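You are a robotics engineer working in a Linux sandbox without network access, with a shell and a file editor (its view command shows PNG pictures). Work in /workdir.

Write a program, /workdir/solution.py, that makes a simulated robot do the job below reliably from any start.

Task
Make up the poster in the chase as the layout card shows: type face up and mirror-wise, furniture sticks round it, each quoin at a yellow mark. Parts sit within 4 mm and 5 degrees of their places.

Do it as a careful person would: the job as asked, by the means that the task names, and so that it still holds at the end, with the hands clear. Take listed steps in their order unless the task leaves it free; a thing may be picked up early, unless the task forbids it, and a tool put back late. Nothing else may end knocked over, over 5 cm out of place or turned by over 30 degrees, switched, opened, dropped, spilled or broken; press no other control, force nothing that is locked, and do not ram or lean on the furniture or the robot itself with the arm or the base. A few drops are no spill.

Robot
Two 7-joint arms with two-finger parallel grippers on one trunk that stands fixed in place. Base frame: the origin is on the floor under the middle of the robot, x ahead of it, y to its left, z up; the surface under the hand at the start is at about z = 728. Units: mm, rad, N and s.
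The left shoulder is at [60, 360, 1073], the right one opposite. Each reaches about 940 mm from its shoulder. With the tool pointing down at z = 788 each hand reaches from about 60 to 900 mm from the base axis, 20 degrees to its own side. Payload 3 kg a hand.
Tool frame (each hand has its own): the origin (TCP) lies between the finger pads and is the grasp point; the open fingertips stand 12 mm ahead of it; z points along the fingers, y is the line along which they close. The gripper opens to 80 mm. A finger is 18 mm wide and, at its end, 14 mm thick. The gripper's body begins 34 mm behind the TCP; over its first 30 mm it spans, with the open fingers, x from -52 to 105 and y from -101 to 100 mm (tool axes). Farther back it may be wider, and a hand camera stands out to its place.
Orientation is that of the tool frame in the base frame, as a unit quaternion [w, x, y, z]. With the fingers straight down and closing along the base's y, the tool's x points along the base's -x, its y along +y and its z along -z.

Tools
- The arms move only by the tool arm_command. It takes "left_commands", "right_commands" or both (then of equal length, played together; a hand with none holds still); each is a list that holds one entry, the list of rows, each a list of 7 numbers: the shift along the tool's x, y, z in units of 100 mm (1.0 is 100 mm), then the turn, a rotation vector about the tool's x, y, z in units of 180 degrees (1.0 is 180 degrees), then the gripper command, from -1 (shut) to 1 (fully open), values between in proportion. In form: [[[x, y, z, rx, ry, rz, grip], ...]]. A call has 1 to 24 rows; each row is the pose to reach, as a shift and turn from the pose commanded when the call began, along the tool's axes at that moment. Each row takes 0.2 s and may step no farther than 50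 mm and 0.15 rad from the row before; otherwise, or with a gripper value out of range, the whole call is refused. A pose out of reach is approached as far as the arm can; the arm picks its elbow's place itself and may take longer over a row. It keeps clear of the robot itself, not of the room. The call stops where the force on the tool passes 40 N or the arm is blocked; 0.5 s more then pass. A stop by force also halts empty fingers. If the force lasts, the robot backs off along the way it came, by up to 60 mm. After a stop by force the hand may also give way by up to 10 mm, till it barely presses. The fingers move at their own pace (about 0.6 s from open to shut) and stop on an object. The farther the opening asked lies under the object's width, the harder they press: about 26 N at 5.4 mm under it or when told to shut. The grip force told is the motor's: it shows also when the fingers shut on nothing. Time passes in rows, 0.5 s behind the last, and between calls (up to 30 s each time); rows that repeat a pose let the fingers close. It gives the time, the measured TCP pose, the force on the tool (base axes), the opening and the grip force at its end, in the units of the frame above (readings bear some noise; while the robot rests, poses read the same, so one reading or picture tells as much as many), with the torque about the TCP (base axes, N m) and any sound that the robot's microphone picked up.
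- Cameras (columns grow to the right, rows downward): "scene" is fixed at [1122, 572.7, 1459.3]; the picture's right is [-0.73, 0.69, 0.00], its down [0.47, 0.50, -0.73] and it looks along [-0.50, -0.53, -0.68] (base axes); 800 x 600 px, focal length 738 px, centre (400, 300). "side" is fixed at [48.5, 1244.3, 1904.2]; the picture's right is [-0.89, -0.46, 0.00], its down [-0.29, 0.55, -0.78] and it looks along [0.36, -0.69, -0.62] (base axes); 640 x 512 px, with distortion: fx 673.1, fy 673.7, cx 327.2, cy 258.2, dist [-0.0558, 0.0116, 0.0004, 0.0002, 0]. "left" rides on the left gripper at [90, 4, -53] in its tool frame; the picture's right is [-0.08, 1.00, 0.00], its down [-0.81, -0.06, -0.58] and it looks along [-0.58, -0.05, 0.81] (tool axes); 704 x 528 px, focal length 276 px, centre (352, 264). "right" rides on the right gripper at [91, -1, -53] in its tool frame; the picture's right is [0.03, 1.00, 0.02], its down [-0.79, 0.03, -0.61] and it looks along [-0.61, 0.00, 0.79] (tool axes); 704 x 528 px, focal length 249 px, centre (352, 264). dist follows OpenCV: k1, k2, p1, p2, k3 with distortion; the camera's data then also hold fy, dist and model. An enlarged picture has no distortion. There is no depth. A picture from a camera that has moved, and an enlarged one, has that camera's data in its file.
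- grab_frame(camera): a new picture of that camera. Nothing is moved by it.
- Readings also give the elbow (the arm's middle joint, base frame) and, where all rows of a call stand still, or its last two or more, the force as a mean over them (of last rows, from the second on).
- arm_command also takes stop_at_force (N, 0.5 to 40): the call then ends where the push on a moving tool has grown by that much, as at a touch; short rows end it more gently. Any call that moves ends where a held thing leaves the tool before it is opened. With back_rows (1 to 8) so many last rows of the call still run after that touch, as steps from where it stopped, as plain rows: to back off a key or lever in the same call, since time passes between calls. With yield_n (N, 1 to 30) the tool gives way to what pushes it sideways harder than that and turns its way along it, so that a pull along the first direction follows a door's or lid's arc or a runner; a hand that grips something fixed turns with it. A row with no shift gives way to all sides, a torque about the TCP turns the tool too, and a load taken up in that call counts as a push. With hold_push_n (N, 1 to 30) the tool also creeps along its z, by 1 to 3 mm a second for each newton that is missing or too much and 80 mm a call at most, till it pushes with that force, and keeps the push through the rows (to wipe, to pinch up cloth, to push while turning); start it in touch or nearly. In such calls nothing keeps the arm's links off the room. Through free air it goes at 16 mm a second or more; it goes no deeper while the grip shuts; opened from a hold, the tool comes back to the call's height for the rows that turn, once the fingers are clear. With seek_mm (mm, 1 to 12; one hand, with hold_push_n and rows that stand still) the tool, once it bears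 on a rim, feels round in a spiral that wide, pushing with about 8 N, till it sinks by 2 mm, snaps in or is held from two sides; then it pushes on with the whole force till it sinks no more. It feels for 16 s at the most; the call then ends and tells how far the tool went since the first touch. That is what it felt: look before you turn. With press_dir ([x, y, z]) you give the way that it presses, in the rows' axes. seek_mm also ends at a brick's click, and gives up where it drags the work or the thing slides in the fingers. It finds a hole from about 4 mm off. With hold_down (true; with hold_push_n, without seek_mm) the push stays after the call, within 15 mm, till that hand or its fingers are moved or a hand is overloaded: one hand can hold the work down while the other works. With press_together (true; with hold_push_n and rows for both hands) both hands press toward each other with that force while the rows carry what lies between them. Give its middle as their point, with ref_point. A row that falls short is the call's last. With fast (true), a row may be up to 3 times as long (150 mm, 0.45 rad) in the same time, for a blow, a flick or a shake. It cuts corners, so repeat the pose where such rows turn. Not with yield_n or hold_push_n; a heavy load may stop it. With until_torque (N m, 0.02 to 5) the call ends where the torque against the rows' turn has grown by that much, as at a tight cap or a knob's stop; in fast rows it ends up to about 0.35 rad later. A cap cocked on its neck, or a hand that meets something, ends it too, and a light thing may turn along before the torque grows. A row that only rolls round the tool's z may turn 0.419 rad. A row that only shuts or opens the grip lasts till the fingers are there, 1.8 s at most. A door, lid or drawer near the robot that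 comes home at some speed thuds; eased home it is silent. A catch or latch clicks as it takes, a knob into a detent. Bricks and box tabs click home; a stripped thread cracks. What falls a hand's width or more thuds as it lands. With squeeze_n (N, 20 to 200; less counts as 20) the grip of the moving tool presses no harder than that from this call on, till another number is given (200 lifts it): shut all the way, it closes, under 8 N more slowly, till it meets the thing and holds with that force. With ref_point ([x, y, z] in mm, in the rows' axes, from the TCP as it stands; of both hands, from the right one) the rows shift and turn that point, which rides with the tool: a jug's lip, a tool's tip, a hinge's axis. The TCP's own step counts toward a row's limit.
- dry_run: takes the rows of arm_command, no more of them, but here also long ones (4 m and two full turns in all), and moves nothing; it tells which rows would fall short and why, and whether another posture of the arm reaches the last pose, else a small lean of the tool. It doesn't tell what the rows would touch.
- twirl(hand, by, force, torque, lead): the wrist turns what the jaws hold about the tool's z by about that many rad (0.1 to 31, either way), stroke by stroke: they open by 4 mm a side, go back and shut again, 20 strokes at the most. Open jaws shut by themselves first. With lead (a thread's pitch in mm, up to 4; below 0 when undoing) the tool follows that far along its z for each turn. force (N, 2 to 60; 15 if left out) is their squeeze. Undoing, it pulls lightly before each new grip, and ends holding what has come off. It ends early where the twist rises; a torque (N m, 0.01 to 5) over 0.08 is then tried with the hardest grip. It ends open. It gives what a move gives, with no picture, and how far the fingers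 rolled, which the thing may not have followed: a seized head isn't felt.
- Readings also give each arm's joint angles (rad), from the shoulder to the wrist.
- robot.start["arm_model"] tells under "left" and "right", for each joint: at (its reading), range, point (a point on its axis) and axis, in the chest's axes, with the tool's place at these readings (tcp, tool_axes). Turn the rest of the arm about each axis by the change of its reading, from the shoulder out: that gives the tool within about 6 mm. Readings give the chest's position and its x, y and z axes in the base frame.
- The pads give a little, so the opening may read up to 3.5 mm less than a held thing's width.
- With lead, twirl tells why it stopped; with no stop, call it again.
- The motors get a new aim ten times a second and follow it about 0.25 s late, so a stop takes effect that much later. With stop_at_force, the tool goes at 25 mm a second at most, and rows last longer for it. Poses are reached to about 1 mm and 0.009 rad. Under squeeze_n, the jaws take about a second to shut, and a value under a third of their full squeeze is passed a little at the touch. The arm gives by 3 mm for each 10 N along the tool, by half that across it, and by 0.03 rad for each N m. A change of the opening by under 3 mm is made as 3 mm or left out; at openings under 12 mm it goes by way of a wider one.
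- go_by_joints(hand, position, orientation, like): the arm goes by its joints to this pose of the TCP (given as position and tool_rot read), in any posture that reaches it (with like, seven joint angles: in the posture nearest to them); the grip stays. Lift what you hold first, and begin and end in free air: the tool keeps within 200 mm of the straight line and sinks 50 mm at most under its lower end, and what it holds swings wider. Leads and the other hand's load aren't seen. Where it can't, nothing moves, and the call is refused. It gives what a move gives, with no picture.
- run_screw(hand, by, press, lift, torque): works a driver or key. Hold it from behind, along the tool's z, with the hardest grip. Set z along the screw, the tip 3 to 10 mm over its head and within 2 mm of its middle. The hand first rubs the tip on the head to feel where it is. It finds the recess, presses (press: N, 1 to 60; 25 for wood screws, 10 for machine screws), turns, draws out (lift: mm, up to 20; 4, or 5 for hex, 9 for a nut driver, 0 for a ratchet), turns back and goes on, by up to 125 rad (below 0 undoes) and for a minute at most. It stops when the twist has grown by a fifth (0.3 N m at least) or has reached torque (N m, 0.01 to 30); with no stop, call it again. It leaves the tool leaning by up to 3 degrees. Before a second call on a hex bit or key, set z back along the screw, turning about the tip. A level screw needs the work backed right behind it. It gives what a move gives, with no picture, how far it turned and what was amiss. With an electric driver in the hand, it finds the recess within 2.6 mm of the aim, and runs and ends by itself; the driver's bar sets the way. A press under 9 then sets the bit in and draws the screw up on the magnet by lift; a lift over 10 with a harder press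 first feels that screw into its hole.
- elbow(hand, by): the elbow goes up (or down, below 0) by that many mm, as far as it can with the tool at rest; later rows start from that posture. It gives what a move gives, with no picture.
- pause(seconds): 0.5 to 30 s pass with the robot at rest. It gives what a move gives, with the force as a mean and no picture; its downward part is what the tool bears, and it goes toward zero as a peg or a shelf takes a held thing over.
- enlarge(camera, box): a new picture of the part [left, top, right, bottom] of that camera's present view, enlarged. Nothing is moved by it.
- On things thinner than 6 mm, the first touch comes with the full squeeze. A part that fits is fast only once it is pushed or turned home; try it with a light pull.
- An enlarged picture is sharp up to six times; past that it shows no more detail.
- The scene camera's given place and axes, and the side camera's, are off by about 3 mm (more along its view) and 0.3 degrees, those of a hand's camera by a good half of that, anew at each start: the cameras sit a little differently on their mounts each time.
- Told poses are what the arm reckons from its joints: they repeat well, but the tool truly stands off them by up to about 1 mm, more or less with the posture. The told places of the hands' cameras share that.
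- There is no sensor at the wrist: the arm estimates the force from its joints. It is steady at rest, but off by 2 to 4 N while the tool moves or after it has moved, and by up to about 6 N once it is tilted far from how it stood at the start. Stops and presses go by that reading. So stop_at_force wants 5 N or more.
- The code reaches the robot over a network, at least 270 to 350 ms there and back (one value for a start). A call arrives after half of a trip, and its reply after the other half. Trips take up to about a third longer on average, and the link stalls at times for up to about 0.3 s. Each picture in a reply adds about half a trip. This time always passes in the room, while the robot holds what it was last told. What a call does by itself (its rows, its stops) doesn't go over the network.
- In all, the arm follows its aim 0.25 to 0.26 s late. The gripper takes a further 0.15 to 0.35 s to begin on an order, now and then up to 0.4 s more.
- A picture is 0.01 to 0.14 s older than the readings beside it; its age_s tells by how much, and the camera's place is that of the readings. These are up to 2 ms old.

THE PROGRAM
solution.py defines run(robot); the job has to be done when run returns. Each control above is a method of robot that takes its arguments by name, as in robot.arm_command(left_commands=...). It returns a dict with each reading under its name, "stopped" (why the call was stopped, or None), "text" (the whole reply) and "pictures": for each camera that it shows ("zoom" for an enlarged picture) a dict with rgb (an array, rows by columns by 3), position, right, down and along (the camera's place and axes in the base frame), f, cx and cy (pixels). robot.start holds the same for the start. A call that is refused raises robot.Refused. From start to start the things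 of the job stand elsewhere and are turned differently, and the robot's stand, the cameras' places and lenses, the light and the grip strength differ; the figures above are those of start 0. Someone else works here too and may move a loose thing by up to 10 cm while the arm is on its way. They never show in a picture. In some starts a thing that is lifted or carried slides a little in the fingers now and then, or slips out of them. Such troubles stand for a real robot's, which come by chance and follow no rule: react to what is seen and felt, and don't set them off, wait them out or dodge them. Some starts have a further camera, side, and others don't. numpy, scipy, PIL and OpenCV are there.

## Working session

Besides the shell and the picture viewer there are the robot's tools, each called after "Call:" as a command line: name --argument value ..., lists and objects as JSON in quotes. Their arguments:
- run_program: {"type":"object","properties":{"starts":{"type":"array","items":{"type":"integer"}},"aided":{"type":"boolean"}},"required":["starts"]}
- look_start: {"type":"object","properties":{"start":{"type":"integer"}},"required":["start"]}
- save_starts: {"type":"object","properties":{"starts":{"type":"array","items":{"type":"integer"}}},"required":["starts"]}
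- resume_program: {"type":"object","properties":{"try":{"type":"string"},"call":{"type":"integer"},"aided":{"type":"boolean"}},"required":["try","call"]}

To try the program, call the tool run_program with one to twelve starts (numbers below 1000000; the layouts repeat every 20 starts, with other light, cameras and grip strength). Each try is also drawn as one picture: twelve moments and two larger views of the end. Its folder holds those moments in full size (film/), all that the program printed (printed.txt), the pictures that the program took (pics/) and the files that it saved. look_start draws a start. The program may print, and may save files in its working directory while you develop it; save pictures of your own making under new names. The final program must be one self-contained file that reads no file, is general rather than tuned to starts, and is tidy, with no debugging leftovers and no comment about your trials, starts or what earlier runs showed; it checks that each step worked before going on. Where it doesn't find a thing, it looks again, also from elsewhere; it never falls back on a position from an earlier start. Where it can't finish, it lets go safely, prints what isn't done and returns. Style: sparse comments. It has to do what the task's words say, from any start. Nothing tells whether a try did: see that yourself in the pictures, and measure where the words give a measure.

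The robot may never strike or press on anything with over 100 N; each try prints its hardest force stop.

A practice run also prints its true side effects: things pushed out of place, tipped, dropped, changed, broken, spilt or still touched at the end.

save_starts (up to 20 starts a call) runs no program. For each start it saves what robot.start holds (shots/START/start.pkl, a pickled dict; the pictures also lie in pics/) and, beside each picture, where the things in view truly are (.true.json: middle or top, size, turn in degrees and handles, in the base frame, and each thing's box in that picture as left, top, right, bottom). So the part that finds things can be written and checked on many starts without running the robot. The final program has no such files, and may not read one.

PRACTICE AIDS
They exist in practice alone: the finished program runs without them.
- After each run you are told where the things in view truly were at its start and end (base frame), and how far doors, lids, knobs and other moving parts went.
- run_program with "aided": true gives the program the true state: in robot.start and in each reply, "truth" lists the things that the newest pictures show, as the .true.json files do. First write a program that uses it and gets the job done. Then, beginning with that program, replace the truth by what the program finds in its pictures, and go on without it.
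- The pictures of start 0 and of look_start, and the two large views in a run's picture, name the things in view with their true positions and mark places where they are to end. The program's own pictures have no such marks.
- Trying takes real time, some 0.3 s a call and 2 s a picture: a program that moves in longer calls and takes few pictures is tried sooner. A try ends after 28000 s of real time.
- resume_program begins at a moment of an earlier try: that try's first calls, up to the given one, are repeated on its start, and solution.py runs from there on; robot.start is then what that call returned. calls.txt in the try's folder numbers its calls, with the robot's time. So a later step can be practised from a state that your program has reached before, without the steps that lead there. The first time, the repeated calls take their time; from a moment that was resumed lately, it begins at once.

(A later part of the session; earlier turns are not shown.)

```bash
cd /workdir && cat dev/p2_vision.py dev/p3_arm.py
```

```text
# ---------------------------------------------------------------- vision

BINS = 12


class View:
    """A picture with its camera, and the boxes (the hand) that stand before it."""

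    def __init__(self, rgb, camera, f, centre, screens=(), grey=(1, 1, 1)):
        self.rgb, self.camera, self.f, self.centre = rgb, camera, f, np.array(centre, float)
        self.screens, self.grey = list(screens), grey
        self.extent = np.array(rgb.shape[1::-1])
        r, g, b = cv2.split(cv2.GaussianBlur(rgb.astype(np.float32), (0, 0), 0.7))
        mean = (r + g + b) / 3
        light = cv2.blur(mean, (21, 21)) + 20
        self.edges = np.zeros((*mean.shape, 2), np.float32)
        for channel in (mean, 1.5 * (r - g), 1.2 * ((r + g) / 2 - b)):
            dx, dy = (cv2.Scharr(channel, -1, i, 1 - i, scale=1 / 32) / light for i in (1, 0))
            self.edges += np.dstack([dx * dx - dy * dy, 2 * dx * dy])

    def project(self, points):
        local = (points - self.camera.p) @ self.camera.R
        return self.centre + self.f * local[..., :2] / np.maximum(local[..., 2:], 1)

    def shows(self, pixels):
        return ((pixels > 2) & (pixels < self.extent - 3)).all(-1)

    def on_level(self, pixels, z):
        flat = (np.asarray(pixels, float) - self.centre) / self.f
        way = flat @ self.camera.R[:, :2].T + self.camera.R[:, 2]
        return self.camera.p + way * (z - self.camera.p[2]) / np.minimum(way[..., 2:], -1e-3)

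    def warm(self, points):
        """Whether the points may show wood or brass, rather than steel or the bench."""
        colours = sample(self.rgb, self.project(points)[None])[0]
        r, g, b = (colours / self.grey).T
        return (r - b > 0.022 * (r + g + b)) | (colours[:, 0] > 245)

    def open_to(self, points, screens=()):
        free = self.shows(self.project(points))
        for box in [*self.screens, *screens]:
            free &= ~box.hides(points, self.camera.p)
        return free

    def plan(self, low, high, z, pitch):
        """The same picture from a camera that looks straight down, at `pitch` mm a pixel on level z."""
        size = tuple(int(n) for n in np.subtract(high, low) / pitch)
        columns, rows = np.meshgrid(low[0] + pitch * np.arange(size[0]), high[1] - pitch * np.arange(size[1]))
        pixels = self.project(np.dstack([columns, rows, np.full_like(rows, z)]))
        eye = self.camera.p
        shrink = pitch * self.f / norm(eye - [*np.add(low, high) / 2, z])
        rgb = sample(cv2.GaussianBlur(self.rgb, (0, 0), max(0.3, 0.35 * shrink)), pixels)
        view = View(rgb, Pose(eye, np.diag([1, -1, -1])), (eye[2] - z) / pitch,
                    [(eye[0] - low[0]) / pitch, (high[1] - eye[1]) / pitch])
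        view.edges[~self.shows(pixels)] = 0
        return view

    def responses(self):
        """For each of BINS directions, how clearly an edge with that normal lies at or beside each pixel."""
        strength = np.sqrt(norm(self.edges))
        angle = np.arctan2(self.edges[..., 1], self.edges[..., 0]) / 2
        clear = np.clip((strength - 0.012) / 0.04, 0, 1) * np.clip(
            1.6 * strength / (cv2.dilate(strength, np.ones((3, 3))) + 1e-6) - 0.6, 0, 1)
        maps = []
        for k in range(BINS):
            off = np.abs((angle - k * np.pi / BINS + np.pi / 2) % np.pi - np.pi / 2)
            exact = (clear * np.clip(2 - off / 0.22, 0, 1)).astype(np.float32)
            maps.append((100 * np.maximum(exact, 0.75 * cv2.dilate(exact, np.ones((3, 3))))).astype(np.uint16))
        return maps


def sample(image, pixels):
    pixels = np.clip(pixels, -5, 5000).astype(np.float32)
    return cv2.remap(image, pixels, None, cv2.INTER_LINEAR, borderMode=cv2.BORDER_REPLICATE)


def visible_edges(shape, pose, view, screens=()):
    """The edge points that the view shows: places, pixels, picture normals, and weights."""
    points = pose(shape.points)
    facing = np.einsum("nij,nj->ni", shape.normals @ pose.R.T, unit(view.camera.p - points))
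    keep = np.flatnonzero(facing.max(1) > 0.04)
    keep = keep[view.open_to(points[keep], [*screens, *(box.at(pose) for box in shape.screens)])]
    points = points[keep]
    pixels = view.project(points)
    along = unit(view.project(points + 0.5 * shape.tangents[keep] @ pose.R.T) - pixels)
    crease = (facing[keep].min(1) > 0) & (facing[keep, 0] != facing[keep, 1])
    return points, pixels, along[:, ::-1] * [1, -1], np.where(crease, shape.crease_weights[keep], shape.weights[keep])


def match_edges(shape, pose, view, reach, screens=()):
    """Pairs edge points with picture edges up to `reach` mm away.

    Gives the points, the way in which each is off, how far (mm), how clear the edge is, and mm per pixel.
    """
    points, pixels, normals, share = visible_edges(shape, pose, view, screens)
    if not len(points):
        return points, points, *np.zeros((4, 0))
    local = (points - view.camera.p) @ view.camera.R
    ways = np.c_[normals, -(normals * local[:, :2]).sum(1) / local[:, 2]] @ view.camera.R.T
    pitch = local[:, 2] / view.f / norm(ways)
    span = np.clip(reach / pitch, 1.6, 30)
    steps = np.arange(-np.ceil(span.max()) - 1, np.ceil(span.max()) + 2)
    field = sample(view.edges, pixels[:, None] + steps[:, None] * normals[:, None])
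    across = np.einsum("nkc,nc->nk", field, np.c_[normals[:, 0] ** 2 - normals[:, 1] ** 2, 2 * normals.prod(1)])
    strength = np.sqrt(np.maximum(across, 0))
    before, here, after = strength[:, :-2], strength[:, 1:-1], strength[:, 2:]
    aligned = np.clip((across / (norm(field) + 1e-12) - 0.6) / 0.3, 0, 1)[:, 1:-1]
    clear = (here >= before) * (here > after) * aligned * here ** 2 / (here ** 2 + 0.016 ** 2)
    off = steps[1:-1] + np.clip(0.5 * (after - before) / np.maximum(2 * here - before - after, 1e-9), -1, 1)
    merit = clear * here ** 0.3 * np.maximum(1 - (off / span[:, None]) ** 2, 0)
    pick = np.arange(len(points)), merit.argmax(1)
    return points, unit(ways), off[pick] * pitch, clear[pick] * (merit[pick] > 0), pitch, share


def edge_terms(shape, pose, view, reach, screens=()):
    points, ways, off, clear, pitch, share = match_edges(shape, pose, view, reach, screens)
    weight = share * clear / (1 + (2.5 * off / np.maximum(reach, 1.6 * pitch)) ** 2) / (0.5 ** 2 + pitch ** 2)
    return points, ways, off, weight


def support(shape, pose, views, screens=(), slack=0.45):
    """How much of the shape's edges the views confirm (0 to 1)."""
    found, expected = 0.0, 4.0
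    for view in views:
        _, _, off, clear, pitch, share = match_edges(shape, pose, view, 2.2 * slack, screens)
        found += (share * clear * np.clip(2 - np.abs(off) / np.hypot(slack, 0.6 * pitch), 0, 1)).sum()
        expected += share.sum()
    return found / expected


FLAT = (20, 20, 0.6, 0.002, 0.002, 0.5)
FREE = (20, 20, 20, 0.5, 0.5, 0.5)


def fit(shape, pose, views, freedom=FLAT, reaches=(3, 2, 1.2, 0.8, 0.8), screens=(), axes=np.eye(3)):
    """Moves the pose till the shape's edges lie on those in the views; `freedom` is its spread along `axes`."""
    start, state = pose, np.zeros(6)
    basis = np.kron(np.eye(2), axes) * freedom
    for reach in reaches:
        normal, pull = np.eye(6), -state
        for view in views:
            points, ways, off, weight = edge_terms(shape, pose, view, reach, screens)
            rows = np.c_[ways, np.cross(points - pose.p, ways)] @ basis
            normal, pull = normal + rows.T * weight @ rows, pull + rows.T * weight @ off
        state = state + np.linalg.solve(normal, pull)
        pose = start.moved(*np.split(basis @ state, 2))
    return pose


def search(shape, up, view, centre, radius, count):
    """The `count` poses near `centre`, resting at its height with direction `up` on top, that match the view best."""
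    flat = np.abs(up).max() > 0.99
    height, pitch, span = np.abs(up) @ shape.size, 1.2, radius + norm(shape.size) / 2 + 12
    plan = view.plan(centre[:2] - span, centre[:2] + span, centre[2] + (height - 1 if flat else 0.7 * height), pitch)
    maps, n, middle = plan.responses(), 2 * int(radius / pitch) + 1, centre + height / 2 * Z
    circle = np.pi if any(np.allclose(turn @ up, up) for turn in shape.symmetries[1:]) else 2 * np.pi
    turns = [rot_z(yaw) @ with_on_top(up)
             for yaw in np.linspace(0, circle, int(circle * norm(shape.size) / 5), endpoint=False)]
    best, which = np.zeros((2, n, n), np.uint16)
    for index, turn in enumerate(turns):
        points, pixels, normals, _ = visible_edges(shape, Pose(middle, turn), plan)
        used = np.flatnonzero(points[:, 2] > centre[2] + (height - 4 if flat else -1))
        if len(used) < 15:
            continue
        used = used[np.linspace(0, len(used) - 1, 80).astype(int)]
        bins = np.rint(np.arctan2(normals[used, 1], normals[used, 0]) * BINS / np.pi).astype(int) % BINS
        total = np.zeros((n, n), np.uint16)
        for k, (u, v) in zip(bins, np.clip(np.rint(pixels[used]).astype(int) - n // 2, 0, plan.extent - n)):
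            total += maps[k][v:v + n, u:u + n]
        which[total > best] = index
        best = np.maximum(best, total)
    shifts = pitch * np.dstack([*np.meshgrid(np.arange(n) - n // 2, n // 2 - np.arange(n)), np.zeros((n, n))])
    found = []
    for _ in range(count):
        peak = np.unravel_index(best.argmax(), best.shape)
        turn = turns[which[peak]]
        found.append((best[peak] / 8000, Pose(middle + shifts[peak], turn)))
        best[(np.abs((shifts - shifts[peak]) @ turn) < 0.4 * shape.size + 1).all(-1)] = 0
    return found


def yellow_spots(view):
    r, g, b = cv2.split(cv2.blur(view.rgb, (3, 3)).astype(np.float32))
    yellow = (g - b > 0.2 * g + 12) & (g > 0.68 * r) & (r > 0.8 * g)
    _, _, stats, centres = cv2.connectedComponentsWithStats(yellow.astype(np.uint8))
    return centres[(stats[:, 4] > 40) & (stats[:, 4] > 0.45 * stats[:, 2] * stats[:, 3])]


def find_marked(shape, marks, view, levels, freedom):
    """Finds an upright thing by its two yellow marks; gives its support and pose."""
    spots = yellow_spots(view)
    first, second = (np.array([view.on_level(spots, z + mark[2]) for z in levels]) for mark in marks)
    between = second[:, None] - first[:, :, None]
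    misfit = np.abs(norm(between) - norm(marks[1] - marks[0]))
    found = [(0, None)]
    for i, j in np.argwhere(misfit.min(0) < 6):
        k = misfit[:, i, j].argmin()
        turn = rot_z(np.arctan2(*between[k, i, j, 1::-1]) - np.arctan2(*(marks[1] - marks[0])[1::-1]))
        pose = fit(shape, Pose(first[k, i] - turn @ marks[0], turn), [view], freedom, (6, 4, 2.5, 1.5))
        found.append((support(shape, pose, [view], slack=1.2) * view.open_to(pose(shape.points)).mean() ** 0.5, pose))
    return max(found, key=lambda pair: pair[0])


def locate(chase, view):
    """The chase as this view alone shows it. Starting from the marks keeps the fit off the bed's rim."""
    shifts = [view.on_level(spot, mark[2] + lift) - mark
              for spot in yellow_spots(view) for mark in chase(MARKS) for lift in range(-12, 13, 2)]
    guesses = [fit(CHASE, chase.moved(shift), [view], (20, 20, 20, 0.005, 0.005, 0.5), (5, 4, 3, 2, 1.5))
               for shift in [np.zeros(3)] + shifts if norm(shift) < 35]
    return max(guesses, key=lambda pose: support(CHASE, pose, [view]))


def calibrate(chase, close, far, floor):
    """Fits the chase, known by touch to lie at height `floor`, together with the camera's error on its mount."""
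    start, state, views = Pose([*chase.p[:2], floor], chase.R), np.zeros(12), close + far
    spread = np.array([20, 20, 0.2, 0.002, 0.002, 0.5, 1.7, 1.7, 2.2, 0.003, 0.003, 0.003])
    told, unused = [view.camera for view in views], np.zeros((3, 3))
    rows = spread * np.block([[np.eye(3), unused, -view.camera.R, unused] for view in close])
    off = np.concatenate([locate(start, view)(MIDDLE) - start(MIDDLE) for view in close])
    normal, pull = np.eye(12) + 4 * rows.T @ rows, 4 * rows.T @ off
    for reach in (3, 3, 2, 2, 1.5, 1.5, 1.5):
        state = state + np.linalg.solve(normal, pull)
        shift, turn, offset, swing = np.split(state * spread, 4)
        chase, correction = start.moved(shift, turn), Pose(offset, rot(swing))
        normal, pull = np.eye(12), -state
        for view, camera in zip(views, told):
            view.camera = camera @ correction
            points, ways, off, weight = edge_terms(CHASE, chase, view, reach)
            rows = spread * np.c_[ways, np.cross(points - chase.p, ways), -ways @ view.camera.R,
                                  -np.cross(points - view.camera.p, ways) @ view.camera.R]
            # The arm's own error shifts each view a little; that shift is solved out.
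            coupling = rows.T * weight @ ways @ np.linalg.inv(ways.T * weight @ ways + np.eye(3) / 0.2 ** 2)
            reduced = (rows.T - coupling @ ways.T) * weight
            normal, pull = normal + reduced @ rows, pull + reduced @ off
    return chase, correction


def read_card(card, view):
    """The sorts of both lines from left to right as the card draws them, or None where it can't be read."""
    lines, left = [[], []], list(GLYPHS)
    for n, line in enumerate(lines):
        while left and sum(GLYPHS[name][0] for name in line) < MEASURE:
            scores = []
            for name in left:
                drawn = Shape(name, np.ones(3), [], [(Pose(), CARD_SCALE * polygon) for polygon in glyph(name)])
                pose = card @ DRAWING @ Pose(CARD_SCALE * sort_slot(name, n, line).place.p * [1, 1, 0])
                pose = fit(drawn, pose, [view], (3, 3, 3, 0.002, 0.002, 0.002), (4, 3, 2, 1))
                scores.append(support(drawn, pose, [view], slack=0.7))
            LOG("card", left[np.argmax(scores)], np.sort(scores)[::-1][:2], level=2)  #DBG
            if max(scores) < 0.6:
                return None
            line.append(left.pop(np.argmax(scores)))
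    return lines if all(sum(GLYPHS[name][0] for name in line) == MEASURE for line in lines) else None


# ---------------------------------------------------------------- the arms

DOWN = np.diag([-1.0, 1.0, -1.0])
UPPER_ARM, FOREARM, WRIST_OFFSET, WRIST_TO_TCP = 326.6, 392.8, 88.0, 207.0
TIP, FINGER_WIDE, FINGER_THICK = 12.2, 18.0, 14.5


def finger_boxes(opening):
    y = opening / 2
    tips = [Box.between([-FINGER_WIDE / 2, s * y, -7], [FINGER_WIDE / 2, s * (y + FINGER_THICK), TIP])
            for s in (-1, 1)]
    shanks = [Box(Pose([0, s * (y + 15), -16], rot(s * 0.52 * X)), [10.5, 5, 13]) for s in (-1, 1)]
    roots = [Box.between([-11, s * (y + 3), -42], [11, s * (y + 27), -26]) for s in (-1, 1)]
    return tips + shanks + roots


PALM = [Box.between([-24, -104, -125], [24, 104, -34]), Box.between([-55, -20, -90], [-24, 20, -38])]
HAND = PALM + [Box.between([-33, -104, -125], [33, 104, -60]), Box.between([30, -26, -100], [122, 26, -40]),
               Box.between([-65, -95, -290], [65, 95, -110])]


def tool_pose(position, yaw, lean=(0, 0, 0)):
    return Pose(position, rot(lean) @ rot_z(yaw) @ DOWN)


def yaw_and_lean(tool):
    lean = turn_between(-Z, tool.R[:, 2])
    return Pose(R=rot(-lean) @ tool.R @ DOWN).yaw, lean


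class Setback(Exception):
    """A step did not come out as planned."""


class Arm:
    def __init__(self, robot, name):
        self.robot, self.name, self.side = robot, name, 1 if name == "left" else -1
        self.shoulder = np.array([60, 360 * self.side, 1073])
        self.home = tool_pose([620, 490 * self.side, 1000], 0)
        self.read(robot.start)
        self.aim, self.readings, self.opening, self.cramped = self.pose, 1, 80, False
        picture = robot.start["pictures"][name]
        self.mount, self.correction, self.grey = self.pose.inv() @ camera_pose(picture), Pose(), np.ones(3)
        self.f, self.extent = picture["f"], np.array(picture["rgb"].shape[1::-1])
        self.load, self.hold, self.span, self.trail = None, None, 0, []

    def read(self, reply):
        turn = Rotation.from_quat(np.roll(reply[self.name + "_tool_rot"], -1))
        self.pose = Pose(reply[self.name + "_position"], turn.as_matrix())
        self.width, self.joints = reply[self.name + "_grip_width"], reply[self.name + "_joint angles"]

    def posture(self, tool):
        """With the elbow up: the stretch to the wrist, the last joint's turn from mid-range, and the wrist's bend."""
        x, y, z = tool.R.T
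        flange, elbow = tool.p - WRIST_TO_TCP * z - self.shoulder, np.zeros(3)
        for _ in range(3):
            out = unit(flange - elbow - (flange - elbow) @ z * z)
            wrist = flange - WRIST_OFFSET * out
            stretch, along = norm(wrist), unit(wrist)
            foot = (stretch ** 2 + UPPER_ARM ** 2 - FOREARM ** 2) / (2 * stretch)
            elbow = foot * along + np.sqrt(max(UPPER_ARM ** 2 - foot ** 2, 0)) * unit(Z - along[2] * along)
        roll = wrap(np.arctan2(-out @ y, -out @ x) + self.side * np.pi / 4)
        return stretch, roll, (flange - elbow) @ unit(flange - flange @ z * z) / FOREARM

    def reaches(self, tool):
        stretch, roll, bend = self.posture(tool)
        return 190 < stretch < 708 and abs(roll) < 2.72 and bend > 0.35 and self.side * tool.p[1] > -230

    def line(self, start, end, step, turn_step=0.13):
        """Poses along a straight way, turning the way round that the wrist allows."""
        (yaw, lean), (last_yaw, last_lean) = yaw_and_lean(start), yaw_and_lean(end)
        before, after = (self.posture(tool)[1] + np.arctan2(*(tool.p - self.shoulder)[1::-1])
                         for tool in (start, end))
        turn = after - before + wrap(last_yaw - yaw - after + before)
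        count = 1 + int(max(norm(end.p - start.p) / step, (abs(turn) + norm(last_lean - lean)) / turn_step))
        return [tool_pose(start.p + k * (end.p - start.p), yaw + k * turn, lean + k * (last_lean - lean))
                for k in np.arange(1, count + 1) / count]

    def play(self, poses, **options):
        """Runs the poses as rows; gives the reason if the robot stopped early."""
        for first in range(0, len(poses), 24):
            batch = poses[first:first + 24]
            steps = [self.aim.inv() @ pose for pose in batch]
            rows = [np.r_[step.p / 100, rotvec(step.R) / np.pi, self.opening / 40 - 1].tolist() for step in steps]
            reply = self.robot.arm_command(**{self.name + "_commands": [rows]}, **options)
            self.read(reply)
            # Rows count from the robot's own aim, which is not told: it is estimated from the readings.
            miss, twist = self.pose.p - batch[-1].p, rotvec(self.pose.R @ batch[-1].R.T)
            astray = norm(miss) > 2 or norm(twist) > 0.02
            if astray or reply["stopped"]: LOG("   play", self.name, reply["stopped"] and reply["stopped"].split(":")[1][:45], miss, twist, level=1 if reply["stopped"] or norm(miss) > 4 else 2)  #DBG
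            self.readings = 0 if reply["stopped"] else 1 if astray else min(self.readings + 1, 5)
            self.aim = batch[-1].moved(miss / max(self.readings, 1), twist / max(self.readings, 1))
            if reply["stopped"] or norm(miss) > 12 or norm(twist) > 0.1:
                self.cramped = not reply["stopped"]
                return reply["stopped"] or "the arm fell short"
            if astray and poses[first + 24:]:
                return self.play(self.line(self.aim, batch[-1], 10) + poses[first + 24:], **options)
        return None

    def move(self, *targets, step=45, **options):
        legs = zip([self.aim, *targets], targets)
        poses = [pose for start, end in legs for pose in self.line(start, end, step)]
        self.trail = [self.aim] + poses
        return self.play(poses + poses[-1:] if step > 10 else poses, **options)

    def go(self, *targets, step=45, **options):
        stopped = self.move(*targets, step=step, **options)
        if stopped or self.load and not self.holds():
            raise Setback(stopped or "the part slipped")

    def wound_up(self):
        return abs(self.joints[0]) > 2.0 or self.joints[1] < -0.45

    def unwind(self):
        """Goes home by the joints, which brings the elbow back over the shoulder."""
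        self.cramped, like = False, [-0.23, 0.15, 0.0, 2.06, 0.0, 0.93, -0.23]
        self.read(self.robot.go_by_joints(hand=self.name, position=self.home.p.tolist(),
                                          orientation=[0.0, 0.0, 1.0, 0.0], like=like))
        self.aim, self.readings = self.pose, 0

    def rebase(self):
        """Counts the next move from where the tool stands: going on the same way, friction keeps its offset."""
        self.aim = self.pose

    def feel(self, target, step=1.8):
        """Creeps to the target; true if something was met on the way."""
        stopped = self.move(target, step=step, stop_at_force=8)
        if self.load and not self.holds():
            raise Setback("the part slipped")
        return bool(stopped)

    def holds(self):
        return self.width > self.span - 4

    def grip(self, opening):
        self.opening = float(np.clip(opening, 0, 80))
        self.play([self.aim] * 3)

    def clasp(self, width):
        self.span = width
        self.grip(width - 6)
        return -3.5 < self.width - width < 2

    def unload(self):
        self.load.leads, self.load = [tool @ self.hold for tool in [self.pose] + self.trail], None

    def boxes(self, tool, opening, margin):
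        return ([box.grown(margin).at(tool) for box in finger_boxes(opening)]
                + [box.grown(3).at(tool) for box in HAND])

    def look(self, points):
        """A picture of as much of the points' surroundings as the hand's camera sees."""
        local = (self.pose @ self.mount).inv()(points)
        pixels = self.extent / 2 + self.f * local[:, :2] / np.maximum(local[:, 2:], 5)
        low, high = np.clip(pixels.min(0), 0, self.extent - 120), np.clip(pixels.max(0), 120, self.extent)
        box = [int(edge) for edge in (*low, *np.maximum(high, low + 120))]
        picture = self.robot.enlarge(camera=self.name, box=box)["pictures"]["zoom"]
        screens = [box.grown(1).at(self.pose) for box in finger_boxes(self.width) + PALM]
        return View(picture["rgb"], camera_pose(picture) @ self.correction, picture["f"],
                    [picture["cx"] - 0.5, picture["cy"] - 0.5], screens, self.grey)


def camera_pose(picture):
    axes = np.transpose([picture["right"], picture["down"], picture["along"]])
    return Pose(picture["position"], rot(rotvec(axes)))
```

```bash
cd /workdir && cat dev/p4_bench.py dev/p5_plan.py
```

```text
# ---------------------------------------------------------------- what lies on the bench

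NEAR = (3, 3, 0.6, 0.003, 0.003, 0.1)
CLOSE_REACH, FAR_REACH = (1.8, 1.2, 0.8, 0.8), (4, 3, 2, 1.2, 0.8, 0.8)


class Part:
    def __init__(self, kind):
        self.shape, self.pose = SHAPES[kind], None
        self.leads, self.failed, self.shoves = [], [], []

    @property
    def box(self):
        return self.shape.box.at(self.pose)

    def lose(self):
        self.pose, self.leads = None, [self.pose]

    def resisted(self, shift):
        return any(norm(start - self.pose.p) < 3 and way @ unit(shift) > 0.9 for start, way in self.shoves)

    def twin_of(self, goal):
        """The one of the goal's symmetric twins that is turned most like this part."""
        return min(self.shape.twins(goal), key=lambda twin: norm(rotvec(twin.R @ self.pose.R.T)))

    def off(self, goal):
        return norm((self.pose.p - goal.p)[:2]), abs(rotvec(self.twin_of(goal).R @ self.pose.R.T)[2])


class Bench:
    def __init__(self):
        self.chase, self.card, self.ground, self.table = None, None, None, 728.0
        self.parts = [Part(kind) for kind in STOCK]

    def known(self, *but):
        return [part for part in self.parts if part.pose and part not in but]

    def floors(self):
        table = Box.between([0, -1500, self.table - 100], [2000, 1500, self.table])
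        return [table] + ([BED.at(self.chase)] if self.chase else [])

    def fixtures(self):
        things = (CHASE, self.chase), (CARD, self.card)
        return [box.at(pose) for shape, pose in things if pose for box in shape.screens]

    def standing(self, *but):
        return self.fixtures() + [part.box for part in self.known(*but)]

    def obstacles(self, *but):
        card = [CARD.screens[0].grown(4).at(self.card)] if self.card else []
        return self.floors() + card + self.standing(*but)

    def screens(self, *but):
        return self.fixtures() + [box.at(part.pose) for part in self.known(*but) for box in part.shape.screens]

    def screens_round(self, box, *but):
        return [other.grown(-0.5) for other in self.screens(*but)
                if norm(other.pose.p - box.pose.p) < norm(other.half) + norm(box.half) + 30]

    def exposure(self, shape, pose, views, screens):
        """Which of the points seen on a part's top are warm, and the largest share of the top in one view."""
        up = np.abs(pose.R[2]).argmax()
        points = np.array(list(itertools.product((-0.4, -0.2, 0, 0.2, 0.4), repeat=2)))
        points = pose(np.insert(points, up, 0.5 * np.sign(pose.R[2, up]), 1) * shape.size)
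        seen = [view.warm(points)[view.open_to(points, screens)] for view in views]
        return np.concatenate(seen), max(map(len, seen)) / len(points)

    def belief(self, shape, pose, views, screens):
        warm, share = self.exposure(shape, pose, views, screens)
        if share < 0.4 or (shape.long and warm.mean() < 0.7):
            return 0.0
        return support(shape, pose, views, screens)

    def chase_in(self, views, screens=()):
        screens = [*screens, *(part.box for part in self.known())]
        chase = fit(CHASE, self.chase, views, (1, 1, 0.7, 0.001, 0.001, 0.005), screens=screens)
        LOG("   chase", chase([95, 70, 0]) - self.chase([95, 70, 0]), "%.2f" % support(CHASE, chase, views, screens), level=2)  #DBG
        return chase if support(CHASE, chase, views, screens) > 0.45 else None

    def refit_chase(self, view, screens=()):
        """Shifts the chase, and all in it, to where this hand sees it in its present posture."""
        chase = self.chase_in([view], screens)
        if chase:
            for part in self.known():
                part.pose = chase @ self.chase.inv() @ part.pose if self.in_chase(part.pose) else part.pose
            self.chase = chase
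        return bool(chase)

    def align(self, views):
        """Makes the views agree with each other on the chase; false if none shows it where it was."""
        seen = [self.chase_in([view]) for view in views]
        for view, chase in zip(views, seen):
            view.camera = self.chase @ chase.inv() @ view.camera if chase else view.camera
        return any(seen)

    def in_chase(self, pose):
        x, y, _ = self.chase.inv()(pose.p)
        return 0 < x < INNER_X and 0 < y < INNER_Y

    def settled(self, shape, pose):
        """The nearest pose that lies flat on the table or the bed."""
        axis, level = np.abs(pose.R[2]).argmax(), self.chase.p[2] if self.in_chase(pose) else self.table
        return pose.moved((level + shape.size[axis] / 2 - pose.p[2]) * Z,
                          turn_between(pose.R[:, axis] * np.sign(pose.R[2, axis]), Z))

    def lies_flat(self, part):
        flat = part.shape.box.at(self.settled(part.shape, part.pose))
        return np.abs(flat.corners() - part.box.corners())[:, 2].max() < 2.5

    def stands(self, part):
        return self.lies_flat(part) and part.shape.uprightness(part.pose.R[2]) > 0.9

    def refresh(self, views, centre, radius, doubted=None):
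        """Measures anew the parts round `centre` that the views show well; those not there count as lost."""
        for part in self.known():
            shape = part.shape
            if (norm(part.pose.p - centre) > radius + shape.size[0] / 2
                    or self.exposure(shape, part.pose, views, self.screens_round(part.box, part))[1] < 0.7):
                continue
            start = self.settled(shape, part.pose) if self.lies_flat(part) else part.pose
            part.lose()
            rated = [self.rate(shape, start, views, NEAR, reaches) for reaches in (CLOSE_REACH, FAR_REACH)]
            guesses = [(pose, FAR_REACH) for pose in shape.lookalikes(start) if self.has_room(shape, pose)]
            if max(entry[0] for entry in rated) < 0.82:
                guesses += [(start.moved(rot_z(start.yaw + k * np.pi / 4) @ X * off), CLOSE_REACH)
                            for k in range(8) for off in ((3, 5.5, 8) if part is doubted else (3,))]
            rated += [self.rate(shape, pose, views, NEAR, reaches, -0.04) for pose, reaches in guesses]
            rated = [(belief - 0.03 * max(self.overlap(shape, pose) - 1, 0), shape, pose) for belief, _, pose in rated]
            self.adopt([part], rated, 0.68 if part is doubted else 0.55, 4)
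            LOG("   refresh", shape.kind, np.array([r[0] for r in rated[:2]]), "%.2f" % max([r[0] for r in rated[2:]], default=0), part.pose and part.pose.p - start.p, level=1 if max(rated[0][0], rated[1][0]) < 0.72 else 3)  #DBG

    def rate(self, shape, pose, views, freedom, reaches=FAR_REACH, bonus=0.0):
        screens = self.screens_round(shape.box.at(pose))
        pose = fit(shape, pose, views, freedom, reaches, screens)
        return self.belief(shape, pose, views, screens) + bonus, shape, pose

    def adopt(self, parts, rated, least, overlap=2.0):
        """Gives the lost ones among the parts the best rated poses for which there is room."""
        for belief, shape, pose in sorted(rated, key=lambda entry: -entry[0]):
            lost = [part for part in parts if part.shape is shape and not part.pose]
            if lost and belief > least and self.has_room(shape, pose, overlap):
                lost[0].pose = pose
                lost[0].belief = belief  #DBG

    def overlap(self, shape, pose):
        return -clearance([shape.box.at(pose)], self.floors() + self.standing())

    def has_room(self, shape, pose, overlap=2.0):
        return self.overlap(shape, pose) < overlap

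    def sightings(self, shape, up, views):
        """Rated poses, anywhere in the views, that lie flat on the table or the bed with direction `up` on top."""
        guesses = []
        for view in views:
            for score, pose in search(shape, up, view, view.on_level(view.extent / 2, self.table + 2), 260, 8):
                level = self.chase.p[2] if self.in_chase(pose) else self.table
                pose.p = view.on_level(view.project(pose.p), level + np.abs(up) @ shape.size / 2)
                if score > 0.6 and self.has_room(shape, pose, 4):
                    guesses.append((score, pose))
        return [self.rate(shape, pose.moved(turn=half * Z), views, FLAT)
                for _, pose in sorted(guesses, key=lambda entry: -entry[0])[:12] for half in (0, np.pi)]

    def scan(self, views):
        """Looks for the lost parts that stand face up. The rule comes last: any long edge left over resembles it."""
        for kinds, least in ((set(SHAPES) - {"rule"}, 0.62), ({"rule"}, 0.5)):
            shapes = dict.fromkeys(part.shape for part in self.parts if not part.pose and part.shape.kind in kinds)
            rated = [entry for shape in shapes for entry in self.sightings(shape, Z, views)]
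            self.adopt(self.parts, [(belief, shape, self.settled(shape, pose)) for belief, shape, pose in rated], least)

    def suspects(self, shape, views):
        rated = [entry for up in attitudes(shape, 1, 1) for entry in self.sightings(shape, up, views)]
        return [pose for belief, _, pose in sorted(rated, key=lambda entry: -entry[0])[:8] if belief > 0.45]

    def scan_tumbled(self, part, lead, views):
        """Rates poses near the lead, any way up, also tilted or on top of other things; adopts a clear match."""
        def weigh(pose):
            # Lying flat is likelier than lying tilted, and a bare side is more easily matched than the face.
            bonus = 0.07 * shape.uprightness(pose.R[2]) - 0.06
            free = self.rate(shape, pose, views, FREE, (5, 4, 4, 3, 2, 1.5, 1, 0.8), bonus)
            flat = self.rate(shape, self.settled(shape, free[2]), views, FLAT, CLOSE_REACH, bonus + 0.06)
            return [entry for entry in (free, flat) if self.has_room(*entry[1:], 2.5)]

        shape, centre = part.shape, lead.p
        screens, rated = self.screens_round(Box(Pose(centre), [130] * 3)), weigh(lead)
        for ups, seen_by, radius in ((attitudes(shape, 1, 1), views, 130), (attitudes(shape, 2, 3), views[:1], 60),
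                                     (attitudes(shape, 2, 3), views[1:], 60)):
            guesses = []
            for up, view, level in itertools.product(ups, seen_by, (3, 24)):
                for score, pose in search(shape, up, view, np.r_[centre[:2], self.table + level], radius, 4):
                    if self.has_room(shape, pose, 9) and self.exposure(shape, pose, [view], ())[0].any():
                        guesses.append((score, pose, view))
            for _, pose, view in sorted(guesses, key=lambda entry: -entry[0])[:30]:
                along = [pose.moved(unit(view.camera.p - pose.p) * lift) for lift in range(-12, 13, 3)]
                rated += weigh(max(along, key=lambda guess: support(shape, guess, views, screens, slack=1.5)))
            for (_, _, pose), turn in itertools.product(sorted(rated, key=lambda entry: -entry[0])[:2], QUARTER_TURNS):
                if np.abs(np.abs(turn) @ shape.size - shape.size).max() < 9:
                    rated += weigh(pose @ Pose(R=turn))
            LOG("   tumbled", shape.kind, np.sort([r[0] for r in rated])[::-1][:4], level=2)  #DBG
            self.adopt([part], rated, 0.76, 2.5)
            if part.pose:
                break
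        return rated


QUARTER_TURNS = Rotation.create_group("O").as_matrix()


def attitudes(shape, extent, most):
    """Directions in a part that may point up: those to lattice points with at most `most` coordinates off zero."""
    ups = []
    for point in itertools.product(range(-extent, extent + 1), repeat=3):
        up = unit(np.array(point) * [0.3 if shape.long else 1, 1, 1])
        fresh = all(other @ turn @ up < 0.995 for other in ups for turn in shape.symmetries)
        if fresh and 0 < np.count_nonzero(point) <= most and np.abs(up) @ shape.size < 70:
            ups.append(up)
    return ups


# ---------------------------------------------------------------- planning

class Grasp:
    """The tool's pose in a part's frame: as it closes, and once the pads have squared the part."""

    def __init__(self, cost, width, tool, skew):
        self.cost, self.width, self.tool = cost, width, tool
        self.approach = tool @ Pose(R=rot(skew * X))

    def resembles(self, other):
        return norm(self.tool.p - other.tool.p) < 5 and np.trace(self.approach.R @ other.approach.R.T) > 2.9


@functools.cache
def pinches(shape, across, top, top_sign):
    size, along, found = shape.size, 3 - across - top, []
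    z, long = -top_sign * np.eye(3)[top], size[along] == MEASURE
    offsets = [offset for offset in ((0, 20, -20, 38, -38, 55, -55) if long else (0, 3, -3, 8, -8, 15, -15))
               if abs(offset) < size[along] / 2 - 3]
    depths = (9, 7.5, 6.3, 13) if size[top] > 20 else (9, 7, 4.5)
    for sign, offset, depth, lean, skew in itertools.product(
            (1, -1), offsets, depths, (0, 0.2, -0.2, 0.42, -0.42, 0.7, 0.87), (0, 0.26, -0.26)):
        y = sign * np.eye(3)[across]
        pad = Pose(offset * np.eye(3)[along] + z * (depth - size[top] / 2), np.c_[np.cross(y, z), y, z])
        out_of_sight = size[along] / 2 - pad.p @ pad.R[:, 0] > 85
        cost = (abs(offset) * (0.12 if long else 0.5) + 0.87 * max(9 - depth, 0) ** 1.3 + 0.2 * max(depth - 9, 0)
                + 25 * abs(lean) + 80 * abs(skew) + 2 * out_of_sight)
        if depth - abs(skew) * size[across] / 2 > 3.6:
            found.append(Grasp(cost, size[across], pad @ Pose(R=rot(lean * Y)) @ Pose(-TIP * Z), skew))
    return found


def grasps(part):
    """Ways to pinch the part from above, the plainest first; those that failed on it come later."""
    up, found = part.pose.R[2], []
    for across, top in itertools.permutations(range(3), 2):
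        if part.shape.size[across] < 60 and abs(up[top]) > 0.55:
            found += [(grasp.cost + 25 * sum(map(grasp.resembles, part.failed)), grasp)
                      for grasp in pinches(part.shape, across, top, np.sign(up[top]))]
    return sorted(found, key=lambda entry: entry[0])


def opening_for(arm, part, grasp, obstacles, margin=1.2):
    """The opening at which the hand gets to this grasp untouched, or None."""
    tool = part.pose @ grasp.approach
    if arm.reaches(tool):
        for opening in (grasp.width + 10, grasp.width + 5):
            boxes = arm.boxes(tool, opening, margin) + arm.boxes(tool, grasp.width, margin / 2)[:2]
            if standoff(boxes, obstacles, -tool.R[:, 2]) < 0:
                return opening
    return None


def entry_for(shape, goal, standing, wanted=2):
    """The pose beside the goal at which a part goes down most clear of its neighbours, and that clearance."""
    steps = np.arange(-5, 5.1, 0.25)
    shifts = np.array(list(itertools.product(steps, steps, [0]))) @ rot_z(goal.yaw).T
    box = shape.box.at(goal)
    near = [other for other in standing if clearance([box], [other]) < 10]
    if not near:
        return goal, 10.0
    gaps = clearance([box], near, shifts)
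    best = np.argmax(np.minimum(gaps, wanted) - 0.1 * norm(shifts))
    return goal.moved(shifts[best]), gaps[best]


def release_height(arm, tool, width, entry, goal, obstacles, margin=1.0):
    """How far over the goal a part must be let go, for the fingers to stay above its neighbours."""
    boxes = arm.boxes(entry @ tool, width, margin) + arm.boxes(goal @ tool, width + 4, margin)
    return max(standoff(boxes, obstacles), 0.3)


def shortfall(bench, slot):
    """How far toward the foot a part must be set down from its slot, for the hand to stay off the card."""
    goal, card = (bench.chase @ slot.packed).moved(10 * Z), [CARD.screens[0].at(bench.card)]
    tools = [goal @ grasp.tool for across in (0, 1) if slot.shape.size[across] < 60
             for grasp in pinches(slot.shape, across, 2, 1) if not grasp.cost]
    return max(min(standoff([box.grown(7).at(tool) for box in HAND], card, -bench.chase.R @ Y) for tool in tools), 0)


def plan_setting(bench, arms, part, goal):
    """The cheapest (cost, arm, grasp, goal) that takes the part straight to its place, or None."""
    obstacles, best = bench.obstacles(part), None
    shift = entry_for(part.shape, goal, bench.standing(part))[0].p - goal.p
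    for cost, grasp in grasps(part):
        if cost > min(best[0] if best else 24, 24):
            break
        for arm, twin in itertools.product(arms, part.shape.twins(goal)):
            tool = twin @ grasp.tool
            opening = tool.R[2, 2] < -0.95 and arm.reaches(tool) and opening_for(arm, part, grasp, obstacles)
            if opening:
                heights = [release_height(arm, grasp.tool, grasp.width, twin.moved(shift), twin, obstacles, margin)
                           for margin in (1.0, 1.8, 2.8)]
                total = (cost + np.mean(heights) + 0.01 * norm(part.pose.p - arm.shoulder)
                         + 0.4 * (grasp.width + 10 - opening))
                if heights[0] < 18 and (not best or total < best[0]):
                    best = total, arm, grasp, twin
    return best


def resting(bench, shape, up, spot=(500, 0), yaw=0):
    return Pose([*spot, bench.table + np.abs(up) @ shape.size / 2], rot_z(yaw) @ with_on_top(up))


def attitude_for(bench, arm, shape, tool, width):
    """The best (cost, up) for laying down a part so held. It may be let go tilted, to settle by itself."""
    options = []
    for face, tilt in itertools.product([*np.eye(3), *-np.eye(3)], (0, 0.15, 0.3, 0.42)):
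        up = rot(tilt * unit(np.cross(tool.R[:, 2], face))) @ face
        if abs(face @ tool.R[:, 1]) < 0.3 and up @ tool.R[:, 2] < -0.55:
            options.append((300 * (1 - shape.uprightness(face)) + 60 * tilt, up))
    for cost, up in sorted(options, key=lambda option: option[0]):
        if standoff(arm.boxes(resting(bench, shape, up) @ tool, width, 1), bench.floors()[:1]) < 0:
            return cost, up
    return np.inf, -tool.R[:, 2]


def free_spots(bench, part, near):
    """Places on the table that are clear of all other things, the handiest first."""
    spots = np.array([(x, y, 0) for x in range(420, 780, 20) for y in range(-460, 461, 20)
                      if cv2.pointPolygonTest(bench.ground, (x, y), True) > 15], float)
    room = clearance([Box(Pose((bench.table + 10) * Z), [1, 1, 40])], bench.standing(part), spots)
    cost = norm((spots - near)[:, :2]) + 0.5 * norm(spots - [520, 0, 0]) - 4 * np.minimum(room, 80)
    return [spots[k, :2] for k in np.argsort(cost) if room[k] > 24]


def spot_for(bench, arms, arm, part, tool, width, up, near):
    """Where to lay down the part so held: with room all round, and if possible in reach either way round."""
    obstacles, spots = bench.obstacles(part)[1:], free_spots(bench, part, near.p)
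    for (room, reach), spot in itertools.product(((24, all), (10, all), (6, any)), spots):
        poses = [resting(bench, part.shape, up, spot, yaw) for yaw in np.arange(12) * np.pi / 6]
        for pose in sorted(poses, key=lambda pose: -np.trace(pose.R @ near.R.T)):
            box = part.shape.box.at(pose)
            if (arm.reaches(pose @ tool) and standoff([box.grown(room)], obstacles) < 0
                    and all(cv2.pointPolygonTest(bench.ground, corner[:2], True) > -10 for corner in box.corners())):
                again = [tool_pose(pose.p + 12 * Z, yaw_and_lean(pose @ tool)[0] + half) for half in (0, np.pi)]
                if (reach(any(other.reaches(hand) for other in arms) for hand in again) and all(
                        standoff(arm.boxes(hand, width + 10, 3), obstacles) < 0 for hand in [pose @ tool] + again)):
                    return pose
    return None


def plan_aside(bench, arms, part):
    """An (arm, grasp) that brings the part onto free ground, turned as near face up as one move can."""
    obstacles, options = bench.obstacles(part), []
    for cost, grasp in grasps(part):
        if len(options) > 5 and cost > sorted(option[0] for option in options)[5]:
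            break
        able = [arm for arm in arms if opening_for(arm, part, grasp, obstacles)]
        if able:
            more, up = attitude_for(bench, able[0], part.shape, grasp.tool, grasp.width)
            options += [(cost + more + 0.01 * norm(part.pose.p - arm.shoulder), arm, grasp, up)
                        for arm in able if more < np.inf]
    for _, arm, grasp, up in sorted(options, key=lambda option: option[0])[:6]:
        if spot_for(bench, arms, arm, part, grasp.tool, grasp.width, up, part.pose):
            return arm, grasp
    return None


def plan_handover(bench, arms, part):
    """For a stick on its side: (giver, grasp, pose in the air, taker, grasp) that gives it a quarter roll."""
    def at_end(grasp):
        return grasp.tool.p @ grasp.tool.R[:, 0] > 50 and abs(grasp.tool.R[0, 0]) > 0.999

    obstacles, spots = bench.obstacles(part), free_spots(bench, part, part.pose.p)
    seconds = [grasp for sign in (1, -1) if part.shape.uprightness(sign * Z) > 0
               for grasp in pinches(part.shape, 1, 2, sign) if at_end(grasp) and grasp.cost < 7]
    for (_, first), (giver, taker) in itertools.product(grasps(part), (arms, arms[::-1])):
        if not at_end(first) or abs(first.tool.R[2, 2]) > 0.1 or not opening_for(giver, part, first, obstacles):
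            continue
        fitting = [second for second in seconds if second.tool.R[:, 0] @ first.tool.R[:, 0] < 0]
        for spot, second, yaw in itertools.product(spots + [(480, 0)], fitting, np.arange(8) * np.pi / 4):
            up = -unit(first.tool.R[:, 2] + second.tool.R[:, 2])
            pose = Pose([*spot, bench.table + 90], rot_z(yaw) @ with_on_top(up))
            gives, takes = pose @ first.tool, pose @ second.tool
            if (giver.side * (gives(-WRIST_TO_TCP * Z) - takes(-WRIST_TO_TCP * Z))[1] > 270 and giver.reaches(gives)
                    and taker.reaches(takes) and taker.reaches(takes @ Pose(-100 * Z))
                    and standoff(giver.boxes(gives, 40, 3) + taker.boxes(takes, 80, 3), obstacles) < -5):
                return giver, first, pose, taker, second
    return None


def heading(box):
    return np.arctan2(*max(box.pose.R.T * box.half[:, None], key=lambda axis: norm(axis[:2]))[1::-1])


def plan_push(bench, arms, part, shift):
    """A (goal, arm, path, press) with which the shut fingers push the part by `shift`; they lean into narrow gaps."""
    obstacles, way, body = bench.obstacles(part), unit(shift), part.shape.blocks[0].at(part.pose)
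    face = body.pose(body.half * min([*np.eye(3), *-np.eye(3)], key=lambda normal: way @ body.pose.R @ normal))
    bottom, top = face[2] + np.array([-1, 1]) / np.abs(body.pose.R[2] / body.half).max()
    levels = sorted(max(top - depth, bottom + 2.5) for depth in (12, 8, 4.5, 2.5))
    leans = (0, -0.35, 0.35, -0.7, 0.7)
    for level, lean, offset, quarter, arm in itertools.product(levels, leans, (0, 7, -7), (2, 0, 1, 3), arms):
        yaw = np.arctan2(way[1], way[0]) + quarter * np.pi / 2
        first = tool_pose(part.pose.p + offset * np.cross(Z, way), yaw, lean * rot_z(yaw) @ Y)
        first = first.moved((level - arm.boxes(first, 0, 0)[0].corners()[:, 2].min()) * Z)
        touch = first.moved(-way * standoff(arm.boxes(first, 0, 0)[:2], [part.box], -way))
        first, last = touch.moved(-1.5 * way), touch.moved(shift)
        if (arm.reaches(first) and arm.reaches(last)
                and standoff(arm.boxes(first, 0, 0.8) + arm.boxes(last.moved(-2.5 * way), 0, 0.8), obstacles) < 0):
            return part.pose.moved(shift), arm, [first, last, last, last.moved(-4 * way)], 0
    return None


def plan_draw(bench, arms, part, shift):
    """Like plan_push, but the fingertips draw the part by its top, as far as friction lets them."""
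    obstacles, options = bench.obstacles(part), []
    for arm, quarter, offset in itertools.product(arms, range(4), (0, 3, -3, 6, -6, 9, -9, 11, -11)):
        yaw = heading(part.box) + quarter * np.pi / 2
        first = tool_pose(part.pose.p + rot_z(yaw) @ X * offset, yaw)
        first = first.moved(standoff(arm.boxes(first, 0, 0)[:2], [part.box]) * Z)
        last = first.moved(shift + unit(shift))
        if arm.reaches(first) and arm.reaches(last):
            blocked = standoff(arm.boxes(first, 0, 0.8) + arm.boxes(last, 0, 0.8), obstacles)
            cost = abs(offset) + 4 * max(blocked, -2) - 2 * (quarter % 2) + 0.01 * norm(first.p - arm.shoulder)
            options += [(cost, part.pose.moved(shift), arm, [first, first, last, last], 3.2)] * int(blocked < 2)
    return min(options, key=lambda option: option[0])[1:] if options else None


def plan_freeing(bench, arms, part):
    """The shortest push, or else draw, after which the fingers have room at the part."""
    obstacles, moved, freeing = bench.obstacles(part), Part(part.shape.kind), []
    plain = [grasp for cost, grasp in grasps(part) if cost < 9]
    for distance, eighth in itertools.product((10, 18, 29, 38, 52, 70, 95), (0, 4, 2, 6, 1, 3, 5, 7)):
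        shift = rot_z(heading(part.box) + eighth * np.pi / 4) @ X * distance
        moved.pose = part.pose.moved(shift - 3 * unit(shift))
        if (not part.resisted(shift)
                and clearance([part.box], obstacles, np.linspace(0.1, 1, 10)[:, None] * shift).min() > -1.5
                and any(opening_for(arm, moved, grasp, obstacles) for arm in arms for grasp in plain)):
            if eighth % 2 == 0 and (plan := plan_push(bench, arms, part, shift)):
                return plan
            freeing.append(shift)
    return next(filter(None, (plan_draw(bench, arms, part, shift) for shift in freeing)), None)
```

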